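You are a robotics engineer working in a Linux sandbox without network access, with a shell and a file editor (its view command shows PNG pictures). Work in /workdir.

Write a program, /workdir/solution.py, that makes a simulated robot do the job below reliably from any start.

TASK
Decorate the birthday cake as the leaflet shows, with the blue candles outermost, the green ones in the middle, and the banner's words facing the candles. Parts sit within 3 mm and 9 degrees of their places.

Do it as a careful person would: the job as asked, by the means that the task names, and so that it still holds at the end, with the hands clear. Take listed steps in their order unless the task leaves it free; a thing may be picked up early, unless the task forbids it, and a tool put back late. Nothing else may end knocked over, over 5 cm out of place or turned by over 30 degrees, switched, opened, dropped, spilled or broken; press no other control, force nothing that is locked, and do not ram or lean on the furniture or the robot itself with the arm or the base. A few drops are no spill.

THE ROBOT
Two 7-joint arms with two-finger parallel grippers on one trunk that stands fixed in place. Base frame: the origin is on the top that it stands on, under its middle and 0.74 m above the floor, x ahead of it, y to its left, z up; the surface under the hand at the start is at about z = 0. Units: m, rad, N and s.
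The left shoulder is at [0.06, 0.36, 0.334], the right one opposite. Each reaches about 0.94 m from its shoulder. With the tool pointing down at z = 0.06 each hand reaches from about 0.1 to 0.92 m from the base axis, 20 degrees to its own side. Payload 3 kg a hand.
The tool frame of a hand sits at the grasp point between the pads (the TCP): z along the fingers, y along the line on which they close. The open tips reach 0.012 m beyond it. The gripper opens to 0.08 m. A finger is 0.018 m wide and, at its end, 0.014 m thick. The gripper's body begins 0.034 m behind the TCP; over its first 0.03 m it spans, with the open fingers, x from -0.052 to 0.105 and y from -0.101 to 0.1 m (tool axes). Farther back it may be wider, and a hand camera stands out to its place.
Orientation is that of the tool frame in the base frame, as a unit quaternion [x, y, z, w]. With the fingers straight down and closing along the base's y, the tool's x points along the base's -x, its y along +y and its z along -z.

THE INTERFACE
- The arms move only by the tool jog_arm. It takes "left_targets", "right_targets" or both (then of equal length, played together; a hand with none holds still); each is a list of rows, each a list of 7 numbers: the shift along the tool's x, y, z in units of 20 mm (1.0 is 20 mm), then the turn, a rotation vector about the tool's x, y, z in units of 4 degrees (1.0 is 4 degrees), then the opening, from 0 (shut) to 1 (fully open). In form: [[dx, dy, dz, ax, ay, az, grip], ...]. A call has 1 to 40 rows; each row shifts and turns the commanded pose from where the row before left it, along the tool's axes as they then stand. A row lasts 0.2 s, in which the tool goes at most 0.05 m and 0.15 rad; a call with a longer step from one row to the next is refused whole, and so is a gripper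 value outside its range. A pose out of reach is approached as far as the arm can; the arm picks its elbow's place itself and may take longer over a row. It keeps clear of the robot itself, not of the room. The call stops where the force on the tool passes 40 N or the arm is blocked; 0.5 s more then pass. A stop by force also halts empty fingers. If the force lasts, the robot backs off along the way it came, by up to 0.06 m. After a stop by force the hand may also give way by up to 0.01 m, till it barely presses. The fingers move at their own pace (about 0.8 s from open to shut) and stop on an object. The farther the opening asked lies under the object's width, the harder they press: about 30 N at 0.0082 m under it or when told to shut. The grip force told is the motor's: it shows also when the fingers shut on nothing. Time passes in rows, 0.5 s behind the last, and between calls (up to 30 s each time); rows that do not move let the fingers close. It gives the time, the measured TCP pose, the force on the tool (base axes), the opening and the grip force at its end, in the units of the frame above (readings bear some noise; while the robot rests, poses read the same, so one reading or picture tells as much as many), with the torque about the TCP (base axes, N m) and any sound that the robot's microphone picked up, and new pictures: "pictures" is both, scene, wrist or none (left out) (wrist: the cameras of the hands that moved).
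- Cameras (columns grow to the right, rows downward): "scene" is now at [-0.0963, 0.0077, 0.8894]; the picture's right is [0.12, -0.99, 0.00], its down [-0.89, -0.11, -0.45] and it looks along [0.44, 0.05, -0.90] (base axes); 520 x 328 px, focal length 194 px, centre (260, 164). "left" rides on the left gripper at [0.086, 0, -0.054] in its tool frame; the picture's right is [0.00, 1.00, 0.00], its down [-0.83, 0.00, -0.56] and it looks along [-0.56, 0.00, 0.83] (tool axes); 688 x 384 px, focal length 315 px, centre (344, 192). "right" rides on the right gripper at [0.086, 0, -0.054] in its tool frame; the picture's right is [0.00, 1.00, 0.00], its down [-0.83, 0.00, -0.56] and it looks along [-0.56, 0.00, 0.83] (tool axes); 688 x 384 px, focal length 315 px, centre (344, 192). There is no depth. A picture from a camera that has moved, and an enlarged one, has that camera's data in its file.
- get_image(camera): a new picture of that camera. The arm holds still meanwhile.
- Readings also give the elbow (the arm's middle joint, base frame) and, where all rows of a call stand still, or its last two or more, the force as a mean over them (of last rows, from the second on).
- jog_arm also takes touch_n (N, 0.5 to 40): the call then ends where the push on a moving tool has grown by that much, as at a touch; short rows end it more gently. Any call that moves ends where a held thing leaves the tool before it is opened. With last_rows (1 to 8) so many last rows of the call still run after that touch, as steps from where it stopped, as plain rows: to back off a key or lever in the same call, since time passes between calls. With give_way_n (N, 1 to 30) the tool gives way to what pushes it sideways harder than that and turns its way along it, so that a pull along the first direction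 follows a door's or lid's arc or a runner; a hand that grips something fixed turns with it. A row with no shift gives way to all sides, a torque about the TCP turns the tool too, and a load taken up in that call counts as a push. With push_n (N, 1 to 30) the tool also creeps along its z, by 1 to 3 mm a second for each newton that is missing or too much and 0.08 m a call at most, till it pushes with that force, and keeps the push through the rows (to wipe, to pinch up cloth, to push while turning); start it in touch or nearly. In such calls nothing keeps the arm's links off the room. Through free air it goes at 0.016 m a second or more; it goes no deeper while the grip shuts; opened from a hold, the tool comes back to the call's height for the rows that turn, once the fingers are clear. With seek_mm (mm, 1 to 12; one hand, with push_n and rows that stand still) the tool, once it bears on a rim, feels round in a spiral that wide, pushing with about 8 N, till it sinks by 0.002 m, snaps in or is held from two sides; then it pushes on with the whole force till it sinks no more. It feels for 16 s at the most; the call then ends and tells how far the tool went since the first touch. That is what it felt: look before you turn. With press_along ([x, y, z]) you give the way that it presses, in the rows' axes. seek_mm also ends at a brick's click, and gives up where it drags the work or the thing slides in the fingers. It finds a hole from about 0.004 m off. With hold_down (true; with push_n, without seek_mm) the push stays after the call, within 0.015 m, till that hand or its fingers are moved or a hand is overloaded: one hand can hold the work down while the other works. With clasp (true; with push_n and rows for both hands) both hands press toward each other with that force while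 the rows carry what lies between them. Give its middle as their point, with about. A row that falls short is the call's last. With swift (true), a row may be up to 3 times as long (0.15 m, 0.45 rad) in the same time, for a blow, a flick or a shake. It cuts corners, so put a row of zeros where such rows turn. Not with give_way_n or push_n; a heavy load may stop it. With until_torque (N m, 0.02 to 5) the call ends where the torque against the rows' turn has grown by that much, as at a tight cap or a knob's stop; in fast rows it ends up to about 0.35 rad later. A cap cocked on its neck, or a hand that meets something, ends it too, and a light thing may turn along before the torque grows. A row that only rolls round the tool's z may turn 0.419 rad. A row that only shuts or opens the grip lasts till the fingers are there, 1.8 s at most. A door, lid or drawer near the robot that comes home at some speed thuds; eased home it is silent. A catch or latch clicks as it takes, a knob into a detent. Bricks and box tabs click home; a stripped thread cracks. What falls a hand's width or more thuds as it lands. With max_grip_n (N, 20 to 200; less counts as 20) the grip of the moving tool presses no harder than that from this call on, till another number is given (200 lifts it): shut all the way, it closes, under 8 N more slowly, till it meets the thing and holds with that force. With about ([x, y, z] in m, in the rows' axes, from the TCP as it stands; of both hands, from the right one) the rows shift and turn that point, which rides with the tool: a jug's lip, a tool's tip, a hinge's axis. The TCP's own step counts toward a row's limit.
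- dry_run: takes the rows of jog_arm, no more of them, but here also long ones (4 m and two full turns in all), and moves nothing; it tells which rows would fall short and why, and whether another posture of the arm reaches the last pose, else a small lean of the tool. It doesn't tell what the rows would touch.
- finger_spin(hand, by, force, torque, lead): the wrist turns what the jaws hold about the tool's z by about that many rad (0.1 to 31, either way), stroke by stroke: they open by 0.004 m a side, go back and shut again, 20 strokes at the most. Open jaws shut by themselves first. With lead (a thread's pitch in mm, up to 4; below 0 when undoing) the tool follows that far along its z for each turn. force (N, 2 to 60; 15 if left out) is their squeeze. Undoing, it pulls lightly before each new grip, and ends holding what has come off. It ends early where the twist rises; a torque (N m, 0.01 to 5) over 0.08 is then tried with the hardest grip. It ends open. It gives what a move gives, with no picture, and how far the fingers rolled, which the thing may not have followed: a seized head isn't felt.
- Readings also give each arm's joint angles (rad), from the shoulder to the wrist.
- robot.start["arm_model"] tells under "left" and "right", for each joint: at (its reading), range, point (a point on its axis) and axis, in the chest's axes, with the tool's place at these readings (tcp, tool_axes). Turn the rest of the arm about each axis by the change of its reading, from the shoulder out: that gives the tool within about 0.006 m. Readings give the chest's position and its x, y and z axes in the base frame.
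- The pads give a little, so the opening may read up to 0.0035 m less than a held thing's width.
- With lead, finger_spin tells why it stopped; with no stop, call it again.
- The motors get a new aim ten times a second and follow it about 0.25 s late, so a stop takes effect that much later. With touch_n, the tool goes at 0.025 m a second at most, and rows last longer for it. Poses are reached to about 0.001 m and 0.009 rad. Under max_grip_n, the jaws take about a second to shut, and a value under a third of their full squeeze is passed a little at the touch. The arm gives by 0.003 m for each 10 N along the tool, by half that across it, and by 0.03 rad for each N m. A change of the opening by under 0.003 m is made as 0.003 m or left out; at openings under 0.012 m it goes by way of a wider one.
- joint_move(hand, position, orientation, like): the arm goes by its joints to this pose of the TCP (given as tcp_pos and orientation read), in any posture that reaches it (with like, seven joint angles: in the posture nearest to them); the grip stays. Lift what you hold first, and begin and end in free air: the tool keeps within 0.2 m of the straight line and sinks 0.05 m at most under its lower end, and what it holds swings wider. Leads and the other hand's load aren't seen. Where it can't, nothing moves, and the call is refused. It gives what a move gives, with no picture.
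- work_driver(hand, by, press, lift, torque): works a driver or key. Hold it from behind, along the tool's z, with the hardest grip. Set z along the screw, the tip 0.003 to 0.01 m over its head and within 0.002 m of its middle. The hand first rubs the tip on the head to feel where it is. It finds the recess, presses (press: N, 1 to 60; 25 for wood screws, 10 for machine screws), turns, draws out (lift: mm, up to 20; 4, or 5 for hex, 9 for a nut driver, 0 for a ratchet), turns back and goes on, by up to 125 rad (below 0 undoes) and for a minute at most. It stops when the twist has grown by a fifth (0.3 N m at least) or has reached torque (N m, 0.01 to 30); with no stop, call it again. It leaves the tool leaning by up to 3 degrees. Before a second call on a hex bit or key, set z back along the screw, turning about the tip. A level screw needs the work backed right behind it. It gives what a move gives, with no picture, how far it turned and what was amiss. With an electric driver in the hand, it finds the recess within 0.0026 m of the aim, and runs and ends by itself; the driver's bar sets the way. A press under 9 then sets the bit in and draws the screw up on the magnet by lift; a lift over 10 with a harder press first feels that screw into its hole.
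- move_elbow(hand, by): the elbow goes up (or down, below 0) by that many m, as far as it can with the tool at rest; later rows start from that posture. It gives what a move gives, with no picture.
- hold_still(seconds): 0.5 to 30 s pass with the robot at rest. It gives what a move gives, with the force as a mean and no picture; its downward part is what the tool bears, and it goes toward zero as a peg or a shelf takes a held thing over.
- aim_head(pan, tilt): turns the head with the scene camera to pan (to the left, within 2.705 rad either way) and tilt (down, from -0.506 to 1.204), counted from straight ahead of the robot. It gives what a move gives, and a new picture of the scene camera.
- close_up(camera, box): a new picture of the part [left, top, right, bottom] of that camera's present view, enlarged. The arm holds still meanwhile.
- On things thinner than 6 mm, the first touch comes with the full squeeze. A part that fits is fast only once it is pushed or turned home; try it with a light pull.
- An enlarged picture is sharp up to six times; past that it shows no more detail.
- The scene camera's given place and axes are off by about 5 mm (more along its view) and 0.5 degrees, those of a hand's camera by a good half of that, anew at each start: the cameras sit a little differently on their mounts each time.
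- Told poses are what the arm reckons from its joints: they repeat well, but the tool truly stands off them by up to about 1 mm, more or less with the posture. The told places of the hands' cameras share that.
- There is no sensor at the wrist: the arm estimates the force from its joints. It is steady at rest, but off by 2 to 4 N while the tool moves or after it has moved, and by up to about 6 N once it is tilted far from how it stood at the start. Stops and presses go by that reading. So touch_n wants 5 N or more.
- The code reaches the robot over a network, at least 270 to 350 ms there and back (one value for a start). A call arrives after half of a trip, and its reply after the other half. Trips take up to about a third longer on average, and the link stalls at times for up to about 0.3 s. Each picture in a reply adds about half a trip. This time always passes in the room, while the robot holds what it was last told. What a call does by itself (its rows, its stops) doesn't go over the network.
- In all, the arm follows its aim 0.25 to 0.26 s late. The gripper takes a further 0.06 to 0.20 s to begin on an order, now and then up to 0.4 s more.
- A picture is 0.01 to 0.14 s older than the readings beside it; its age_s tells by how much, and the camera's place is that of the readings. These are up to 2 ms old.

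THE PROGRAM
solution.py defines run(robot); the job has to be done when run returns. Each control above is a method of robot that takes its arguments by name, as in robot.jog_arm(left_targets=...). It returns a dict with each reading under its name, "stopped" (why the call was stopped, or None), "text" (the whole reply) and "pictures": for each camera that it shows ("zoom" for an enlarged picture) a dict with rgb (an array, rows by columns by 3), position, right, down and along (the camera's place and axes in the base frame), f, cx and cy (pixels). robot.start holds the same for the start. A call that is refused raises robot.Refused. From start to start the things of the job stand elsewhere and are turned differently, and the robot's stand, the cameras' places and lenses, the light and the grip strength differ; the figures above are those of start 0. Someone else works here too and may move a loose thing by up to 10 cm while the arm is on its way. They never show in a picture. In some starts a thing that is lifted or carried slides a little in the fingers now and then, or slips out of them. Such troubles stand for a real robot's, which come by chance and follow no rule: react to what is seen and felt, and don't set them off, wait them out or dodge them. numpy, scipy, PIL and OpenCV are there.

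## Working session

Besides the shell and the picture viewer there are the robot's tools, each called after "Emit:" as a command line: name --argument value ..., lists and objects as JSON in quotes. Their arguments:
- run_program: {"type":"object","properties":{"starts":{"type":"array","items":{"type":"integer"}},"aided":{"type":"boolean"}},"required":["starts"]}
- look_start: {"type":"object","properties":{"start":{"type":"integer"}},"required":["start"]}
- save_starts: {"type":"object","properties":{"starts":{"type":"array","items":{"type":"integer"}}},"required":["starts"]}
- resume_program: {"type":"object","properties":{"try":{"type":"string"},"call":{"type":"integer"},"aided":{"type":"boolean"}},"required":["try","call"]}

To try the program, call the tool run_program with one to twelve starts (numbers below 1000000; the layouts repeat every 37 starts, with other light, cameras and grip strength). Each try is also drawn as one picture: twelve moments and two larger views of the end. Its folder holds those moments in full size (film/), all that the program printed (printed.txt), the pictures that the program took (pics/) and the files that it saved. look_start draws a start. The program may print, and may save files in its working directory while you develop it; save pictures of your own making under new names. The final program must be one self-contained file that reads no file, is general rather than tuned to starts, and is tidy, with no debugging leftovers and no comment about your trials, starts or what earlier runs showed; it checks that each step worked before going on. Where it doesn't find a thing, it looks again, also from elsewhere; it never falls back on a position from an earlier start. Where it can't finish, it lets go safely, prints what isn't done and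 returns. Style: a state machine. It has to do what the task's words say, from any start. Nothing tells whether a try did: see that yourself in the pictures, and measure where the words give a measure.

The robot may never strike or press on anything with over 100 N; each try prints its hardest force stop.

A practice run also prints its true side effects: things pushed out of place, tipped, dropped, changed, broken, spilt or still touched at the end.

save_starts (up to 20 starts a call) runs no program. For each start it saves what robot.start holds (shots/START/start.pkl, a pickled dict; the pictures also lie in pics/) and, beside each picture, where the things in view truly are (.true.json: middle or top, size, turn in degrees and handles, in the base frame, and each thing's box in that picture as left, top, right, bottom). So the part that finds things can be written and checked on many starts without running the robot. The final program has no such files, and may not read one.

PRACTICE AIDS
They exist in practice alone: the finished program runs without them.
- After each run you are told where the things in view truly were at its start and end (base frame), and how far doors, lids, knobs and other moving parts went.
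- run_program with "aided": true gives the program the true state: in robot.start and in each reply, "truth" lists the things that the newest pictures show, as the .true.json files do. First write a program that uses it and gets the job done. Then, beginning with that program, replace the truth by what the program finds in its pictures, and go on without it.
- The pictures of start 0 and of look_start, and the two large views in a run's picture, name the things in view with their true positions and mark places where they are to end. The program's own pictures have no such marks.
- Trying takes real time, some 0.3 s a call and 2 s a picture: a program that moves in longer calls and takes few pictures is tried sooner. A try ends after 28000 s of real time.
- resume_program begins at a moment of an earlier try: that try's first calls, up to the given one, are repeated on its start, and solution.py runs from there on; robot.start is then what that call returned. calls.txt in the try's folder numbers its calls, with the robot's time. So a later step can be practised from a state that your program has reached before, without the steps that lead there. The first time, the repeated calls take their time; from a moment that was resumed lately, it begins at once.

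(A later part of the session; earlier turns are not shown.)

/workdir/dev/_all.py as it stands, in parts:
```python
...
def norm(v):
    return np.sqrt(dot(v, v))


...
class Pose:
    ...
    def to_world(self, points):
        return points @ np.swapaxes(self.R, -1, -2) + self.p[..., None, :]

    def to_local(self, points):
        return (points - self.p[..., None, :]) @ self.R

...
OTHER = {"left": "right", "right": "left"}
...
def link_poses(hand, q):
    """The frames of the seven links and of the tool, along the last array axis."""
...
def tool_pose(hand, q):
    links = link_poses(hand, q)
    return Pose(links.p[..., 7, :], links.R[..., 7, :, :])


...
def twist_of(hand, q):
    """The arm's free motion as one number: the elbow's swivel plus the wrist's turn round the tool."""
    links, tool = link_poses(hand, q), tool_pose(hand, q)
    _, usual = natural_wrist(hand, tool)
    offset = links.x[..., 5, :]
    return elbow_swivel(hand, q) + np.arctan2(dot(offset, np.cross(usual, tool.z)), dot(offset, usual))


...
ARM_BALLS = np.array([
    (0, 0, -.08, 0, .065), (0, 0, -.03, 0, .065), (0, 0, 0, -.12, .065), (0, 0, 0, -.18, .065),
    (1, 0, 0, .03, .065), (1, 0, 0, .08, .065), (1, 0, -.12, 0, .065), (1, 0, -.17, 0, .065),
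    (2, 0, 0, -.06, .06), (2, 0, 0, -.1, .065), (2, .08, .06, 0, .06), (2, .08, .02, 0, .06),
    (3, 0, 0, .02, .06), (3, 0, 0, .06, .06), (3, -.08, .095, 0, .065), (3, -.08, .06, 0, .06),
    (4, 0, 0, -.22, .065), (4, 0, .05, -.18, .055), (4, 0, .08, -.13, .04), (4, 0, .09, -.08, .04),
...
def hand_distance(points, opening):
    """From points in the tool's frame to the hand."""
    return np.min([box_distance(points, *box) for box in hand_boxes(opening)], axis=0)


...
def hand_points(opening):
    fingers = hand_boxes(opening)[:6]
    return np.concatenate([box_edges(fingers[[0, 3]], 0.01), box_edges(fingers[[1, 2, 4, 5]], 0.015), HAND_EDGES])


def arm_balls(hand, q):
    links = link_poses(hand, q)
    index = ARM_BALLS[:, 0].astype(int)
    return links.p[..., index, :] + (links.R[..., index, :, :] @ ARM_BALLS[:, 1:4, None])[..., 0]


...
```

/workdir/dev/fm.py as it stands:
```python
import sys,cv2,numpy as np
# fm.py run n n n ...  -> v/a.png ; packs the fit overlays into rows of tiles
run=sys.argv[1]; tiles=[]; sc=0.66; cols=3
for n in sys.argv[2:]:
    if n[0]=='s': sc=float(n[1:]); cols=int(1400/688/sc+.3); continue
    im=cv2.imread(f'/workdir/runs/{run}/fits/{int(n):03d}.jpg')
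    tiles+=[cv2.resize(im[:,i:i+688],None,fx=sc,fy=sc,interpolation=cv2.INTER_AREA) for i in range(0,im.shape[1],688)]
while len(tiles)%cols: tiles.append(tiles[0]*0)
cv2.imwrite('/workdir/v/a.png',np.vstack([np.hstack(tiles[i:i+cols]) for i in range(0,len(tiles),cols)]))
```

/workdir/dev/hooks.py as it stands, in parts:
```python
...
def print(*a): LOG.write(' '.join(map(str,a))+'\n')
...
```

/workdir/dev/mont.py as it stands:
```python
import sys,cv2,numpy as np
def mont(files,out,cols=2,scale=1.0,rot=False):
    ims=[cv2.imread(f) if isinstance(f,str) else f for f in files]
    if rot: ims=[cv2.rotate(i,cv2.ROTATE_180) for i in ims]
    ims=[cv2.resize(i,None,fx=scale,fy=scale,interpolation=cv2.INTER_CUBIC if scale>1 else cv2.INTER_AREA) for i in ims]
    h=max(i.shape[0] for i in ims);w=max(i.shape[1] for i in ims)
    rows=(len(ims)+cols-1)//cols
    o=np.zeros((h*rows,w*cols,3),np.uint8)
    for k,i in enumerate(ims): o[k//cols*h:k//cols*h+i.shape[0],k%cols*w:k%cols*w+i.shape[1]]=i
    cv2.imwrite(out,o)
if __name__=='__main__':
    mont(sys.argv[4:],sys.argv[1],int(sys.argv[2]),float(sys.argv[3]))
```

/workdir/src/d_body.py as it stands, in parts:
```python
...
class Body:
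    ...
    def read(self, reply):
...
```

```bash
cd /workdir; grep -h "REFUSED" runs/*/log.txt runs/*/printed.txt 2>/dev/null | cut -c1-300 | head -30; sed -n '68,78p' runs/012_start3/calls.txt | cut -c1-420; cat dev/lib.py | head -40
```

```text
    REFUSED joint_move it found no way there; nothing moved [0.254, 0.155, 0.172, 2.12, 1.154, 1.202, -0.323] from {'left': [0.84, 0.234, -1.101, 2.567, 0.131, 0.895, 1.782], 'right': [-0.061, -0.44, -0.002, 2.096, -0.026, 1.916, 0.0]}
    REFUSED joint_move it found no way there; nothing moved [0.25, 0.16, 0.17, 2.12, 1.15, 1.2, -0.32] from {'left': [0.84, 0.234, -1.101, 2.567, 0.131, 0.895, 1.782], 'right': [-0.061, -0.44, -0.002, 2.096, -0.026, 1.916, 0.0]}
    REFUSED joint_move it found no way there; nothing moved [0.84, 0.234, -1.101, 2.567, 0.131, 0.895, 1.782] from {'left': [0.284, 0.157, 0.134, 2.121, 1.155, 1.199, -0.319], 'right': [-0.061, -0.442, -0.003, 2.098, -0.026, 1.916, 0.0]}
    REFUSED joint_move it found no way there; nothing moved [1.228, 0.818, -0.019, 1.359, 0.372, 1.163, -1.854] from {'left': [-0.693, -0.777, -0.023, 2.395, 0.318, 1.407, 0.757], 'right': [1.023, 0.246, 0.054, 2.243, -0.059, 0.684, -1.592]}
    REFUSED joint_move it found no way there; nothing moved [1.228, 0.818, -0.019, 1.359, 0.372, 1.163, -1.854] from {'left': [-0.693, -0.777, -0.023, 2.395, 0.318, 1.407, 0.757], 'right': [1.073, 0.534, 0.075, 1.799, 0.119, 0.922, -1.7]}
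    REFUSED joint_move it found no way there; nothing moved [1.228, 0.818, -0.019, 1.359, 0.372, 1.163, -1.854] from {'left': [-0.693, -0.777, -0.023, 2.395, 0.318, 1.407, 0.757], 'right': [1.108, 0.675, 0.079, 1.585, 0.211, 1.033, -1.754]}
    REFUSED joint_move it found no way there; nothing moved [1.228, 0.818, -0.019, 1.359, 0.372, 1.163, -1.854] from {'left': [-0.691, -0.777, -0.023, 2.395, 0.318, 1.407, 0.757], 'right': [1.133, 0.749, 0.077, 1.471, 0.255, 1.094, -1.787]}
    REFUSED joint_move it found no way there; nothing moved [1.082, 0.954, 0.273, 1.113, -0.033, 1.394, 0.773] from {'left': [-0.527, -0.426, 0.009, 2.08, 0.087, 1.557, 0.152], 'right': [0.496, 0.253, 0.201, 1.63, -0.047, 1.689, 0.36]}
    REFUSED joint_move it found no way there; nothing moved [1.082, 0.954, 0.273, 1.113, -0.033, 1.394, 0.773] from {'left': [-0.525, -0.422, 0.009, 2.079, 0.087, 1.559, 0.152], 'right': [0.777, 0.607, 0.253, 1.37, -0.047, 1.546, 0.569]}
    REFUSED joint_move it found no way there; nothing moved [1.082, 0.954, 0.273, 1.113, -0.033, 1.394, 0.773] from {'left': [-0.525, -0.424, 0.009, 2.079, 0.087, 1.557, 0.154], 'right': [0.913, 0.785, 0.286, 1.236, -0.058, 1.475, 0.681]}
    REFUSED joint_move it found no way there; nothing moved [1.082, 0.954, 0.273, 1.113, -0.033, 1.394, 0.773] from {'left': [-0.525, -0.424, 0.009, 2.079, 0.087, 1.557, 0.154], 'right': [0.984, 0.873, 0.298, 1.171, -0.059, 1.438, 0.737]}
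    REFUSED joint_move it found no way there; nothing moved [0.125, 0.285, -0.098, 2.549, 0.953, 2.415, -1.651] from {'left': [-0.337, -0.356, -0.01, 1.984, -0.295, 1.723, -0.229], 'right': [-0.361, 0.188, 0.459, 2.215, 0.213, 1.175, -0.03]}
68 131.4 s close_up
69 131.9 s close_up
70 138.3 s joint_move
71 140.5 s joint_move
72 142.2 s joint_move
73 144.0 s joint_move
74 149.9 s joint_move
75 151.2 s joint_move
76 153.6 s jog_arm
77 153.9 s get_image
78 154.8 s close_up
import glob,os
_src=''.join(open(f).read() for f in sorted(glob.glob('/workdir/src/*.py')))
open('/workdir/dev/_all.py','w').write(_src)
exec(compile(_src,'/workdir/dev/_all.py','exec'))
import pickle,json,time
np.set_printoptions(suppress=True,linewidth=170,precision=4)
import sys; sys.path.insert(0,'/workdir/dev')
from mont import mont
def recs(run,tag=None):
    out=[]
    for f in sorted(glob.glob(run+'/rec*.pkl')):
        d=pickle.load(open(f,'rb')); d['file']=f
        if tag is None or d['tag']==tag or (tag.endswith('*') and d['tag'].startswith(tag[:-1])): out.append(d)
    return out
def rview(d,err=None):
    p=d['picture']; return View(told_pose(p)@(err or Pose()),p['f'],np.array([p['cx'],p['cy']])-.5,p['rgb'])
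def bgr(rgb,g=1.0): return np.clip(rgb[:,:,::-1]*g,0,255).astype(np.uint8).copy()
def pview(run,name):
    d=pickle.load(open(f'{run}/{name}.pkl','rb')); p=list(d['pictures'].values())[0]
    return View(told_pose(p),p['f'],np.array([p['cx'],p['cy']])-.5,p['rgb']),{t['name']:t for t in d['truth']}
def draw(im,view,shape,pose,shift=0,col=(0,255,0)):
    o=shape.outline(pose,view)
    for u,v in view.project(pose.to_world(o.points))+shift: cv2.circle(im,(int(u*8),int(v*8)),8,col,-1,cv2.LINE_AA,3)
    return im
def edge_image(view):
    return view.edge_distance.min(0)==0
def told_pose(picture):
    axes = np.stack([picture["right"], picture["down"], picture["along"]], -1)
    return Pose(picture["position"], Rotation.from_matrix(axes).as_matrix())


def survey(s):
    out=pickle.load(open(f'/workdir/runs/007_start{s}/survey.pkl','rb')); T={}
    for d in out:
        d['view']=View(Pose(d['p'],d['R']),d['f'],d['c'],d['rgb']); d['tviews']=[View(Pose(d['p'],d['R']),*t) for t in d['tiles']]
        for t in d['truth']: T[(t['name'],tuple(t['centre']))]=t
    return out,list(T.values())
SURVEYED=[0, 3, 4, 6, 8, 9, 11, 13, 16, 17, 18, 19]
```

```bash
cd /workdir; cat > dev/t_ref.py <<'E'
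exec(open('/workdir/dev/lib.py').read())
cases=[('right',[1.228, 0.818, -0.019, 1.359, 0.372, 1.163, -1.854],[-0.693, -0.777, -0.023, 2.395, 0.318, 1.407, 0.757],'ref'),
('right',[1.133, 0.749, 0.077, 1.471, 0.255, 1.094, -1.787],[-0.693, -0.777, -0.023, 2.395, 0.318, 1.407, 0.757],'ok'),
('right',[1.18, 0.783, 0.03, 1.415, 0.31, 1.13, -1.82],[-0.693, -0.777, -0.023, 2.395, 0.318, 1.407, 0.757],'?'),
('right',[1.082, 0.954, 0.273, 1.113, -0.033, 1.394, 0.773],[-0.525, -0.424, 0.009, 2.079, 0.087, 1.557, 0.154],'ref'),
('right',[0.984, 0.873, 0.298, 1.171, -0.059, 1.438, 0.737],[-0.525, -0.424, 0.009, 2.079, 0.087, 1.557, 0.154],'ok'),]
for h,q,o,tag in cases:
    q=np.array(q);o=np.array(o); a=arm_balls(h,q); b=arm_balls(OTHER[h],o); r=ARM_BALLS[:,4]
    d=norm(a[:,None]-b)-r[:,None]-r; i,j=np.unravel_index(d.argmin(),d.shape)
    t=tool_pose(h,q); hd=hand_distance(t.to_local(b),.038)-r
    t2=tool_pose(OTHER[h],o); hd2=hand_distance(t2.to_local(a),.016)-r
    hh=hand_distance(t2.to_local(t.to_world(hand_points(.038))),.016).min()
    print(tag,'balls',d.min().round(3),i,j,'hand-otherballs',hd.min().round(3),hd.argmin(),'balls-otherhand',hd2.min().round(3),hd2.argmin(),'hh',hh.round(3),t.p,t2.p, 'twist',twist_of(h,q))
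    L=link_poses(h,q).p; print(L[[3,4,6]].round(3).tolist(), link_poses(OTHER[h],o).p[[3,4,6]].round(3).tolist())
E
python dev/t_ref.py
```

```text
ref balls -0.011 21 0 hand-otherballs 0.084 0 balls-otherhand 0.176 23 hh 0.239 [0.2541 0.3159 0.1266] [0.3524 0.5362 0.4965] twist -0.0005252628537737621
[[0.158, -0.09, 0.49], [0.286, 0.249, 0.339], [0.328, 0.324, 0.32]] [[-0.066, 0.257, 0.617], [0.227, 0.511, 0.681], [0.29, 0.571, 0.691]]
ok balls 0.001 21 0 hand-otherballs 0.094 0 balls-otherhand 0.182 23 hh 0.244 [0.2716 0.2938 0.1307] [0.3524 0.5362 0.4965] twist 0.08786883043931566
[[0.171, -0.108, 0.509], [0.295, 0.226, 0.344], [0.336, 0.302, 0.327]] [[-0.066, 0.257, 0.617], [0.227, 0.511, 0.681], [0.29, 0.571, 0.691]]
? balls -0.005 21 0 hand-otherballs 0.089 0 balls-otherhand 0.179 23 hh 0.242 [0.2637 0.3043 0.1284] [0.3524 0.5362 0.4965] twist 0.04494157053708952
[[0.165, -0.099, 0.5], [0.292, 0.237, 0.341], [0.333, 0.313, 0.323]] [[-0.066, 0.257, 0.617], [0.227, 0.511, 0.681], [0.29, 0.571, 0.691]]
ref balls -0.01 21 0 hand-otherballs 0.05 0 balls-otherhand 0.164 23 hh 0.265 [0.25   0.3199 0.1314] [0.4239 0.5456 0.4939] twist 0.3487621924612049
[[0.183, -0.081, 0.452], [0.284, 0.285, 0.351], [0.305, 0.366, 0.326]] [[0.013, 0.332, 0.656], [0.352, 0.524, 0.706], [0.428, 0.568, 0.7]]
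ok balls 0.043 21 0 hand-otherballs 0.071 0 balls-otherhand 0.149 23 hh 0.234 [0.2993 0.2904 0.1652] [0.4239 0.5456 0.4939] twist 0.35516409944712846
[[0.202, -0.103, 0.477], [0.328, 0.258, 0.386], [0.354, 0.338, 0.359]] [[0.013, 0.332, 0.656], [0.352, 0.524, 0.706], [0.428, 0.568, 0.7]]
```

```bash
cd /workdir; python dev/fm.py 012_start4 s0.66 61 63 64 72 73 65; ls runs/012_start3; cat runs/012_start3/printed.txt | tail -5 | cut -c1-400
```

```text
calls.txt
film
film.png
fits
log.txt
pics
printed.txt
solution.py
states
done 1 t=244 real=438 cpu=101 ['73:the right arm refused a move: it found no way there; nothing moved', '84:the rose has slipped out of the fingers', '112:the right arm refused a move: it found no way there; nothing moved']
```

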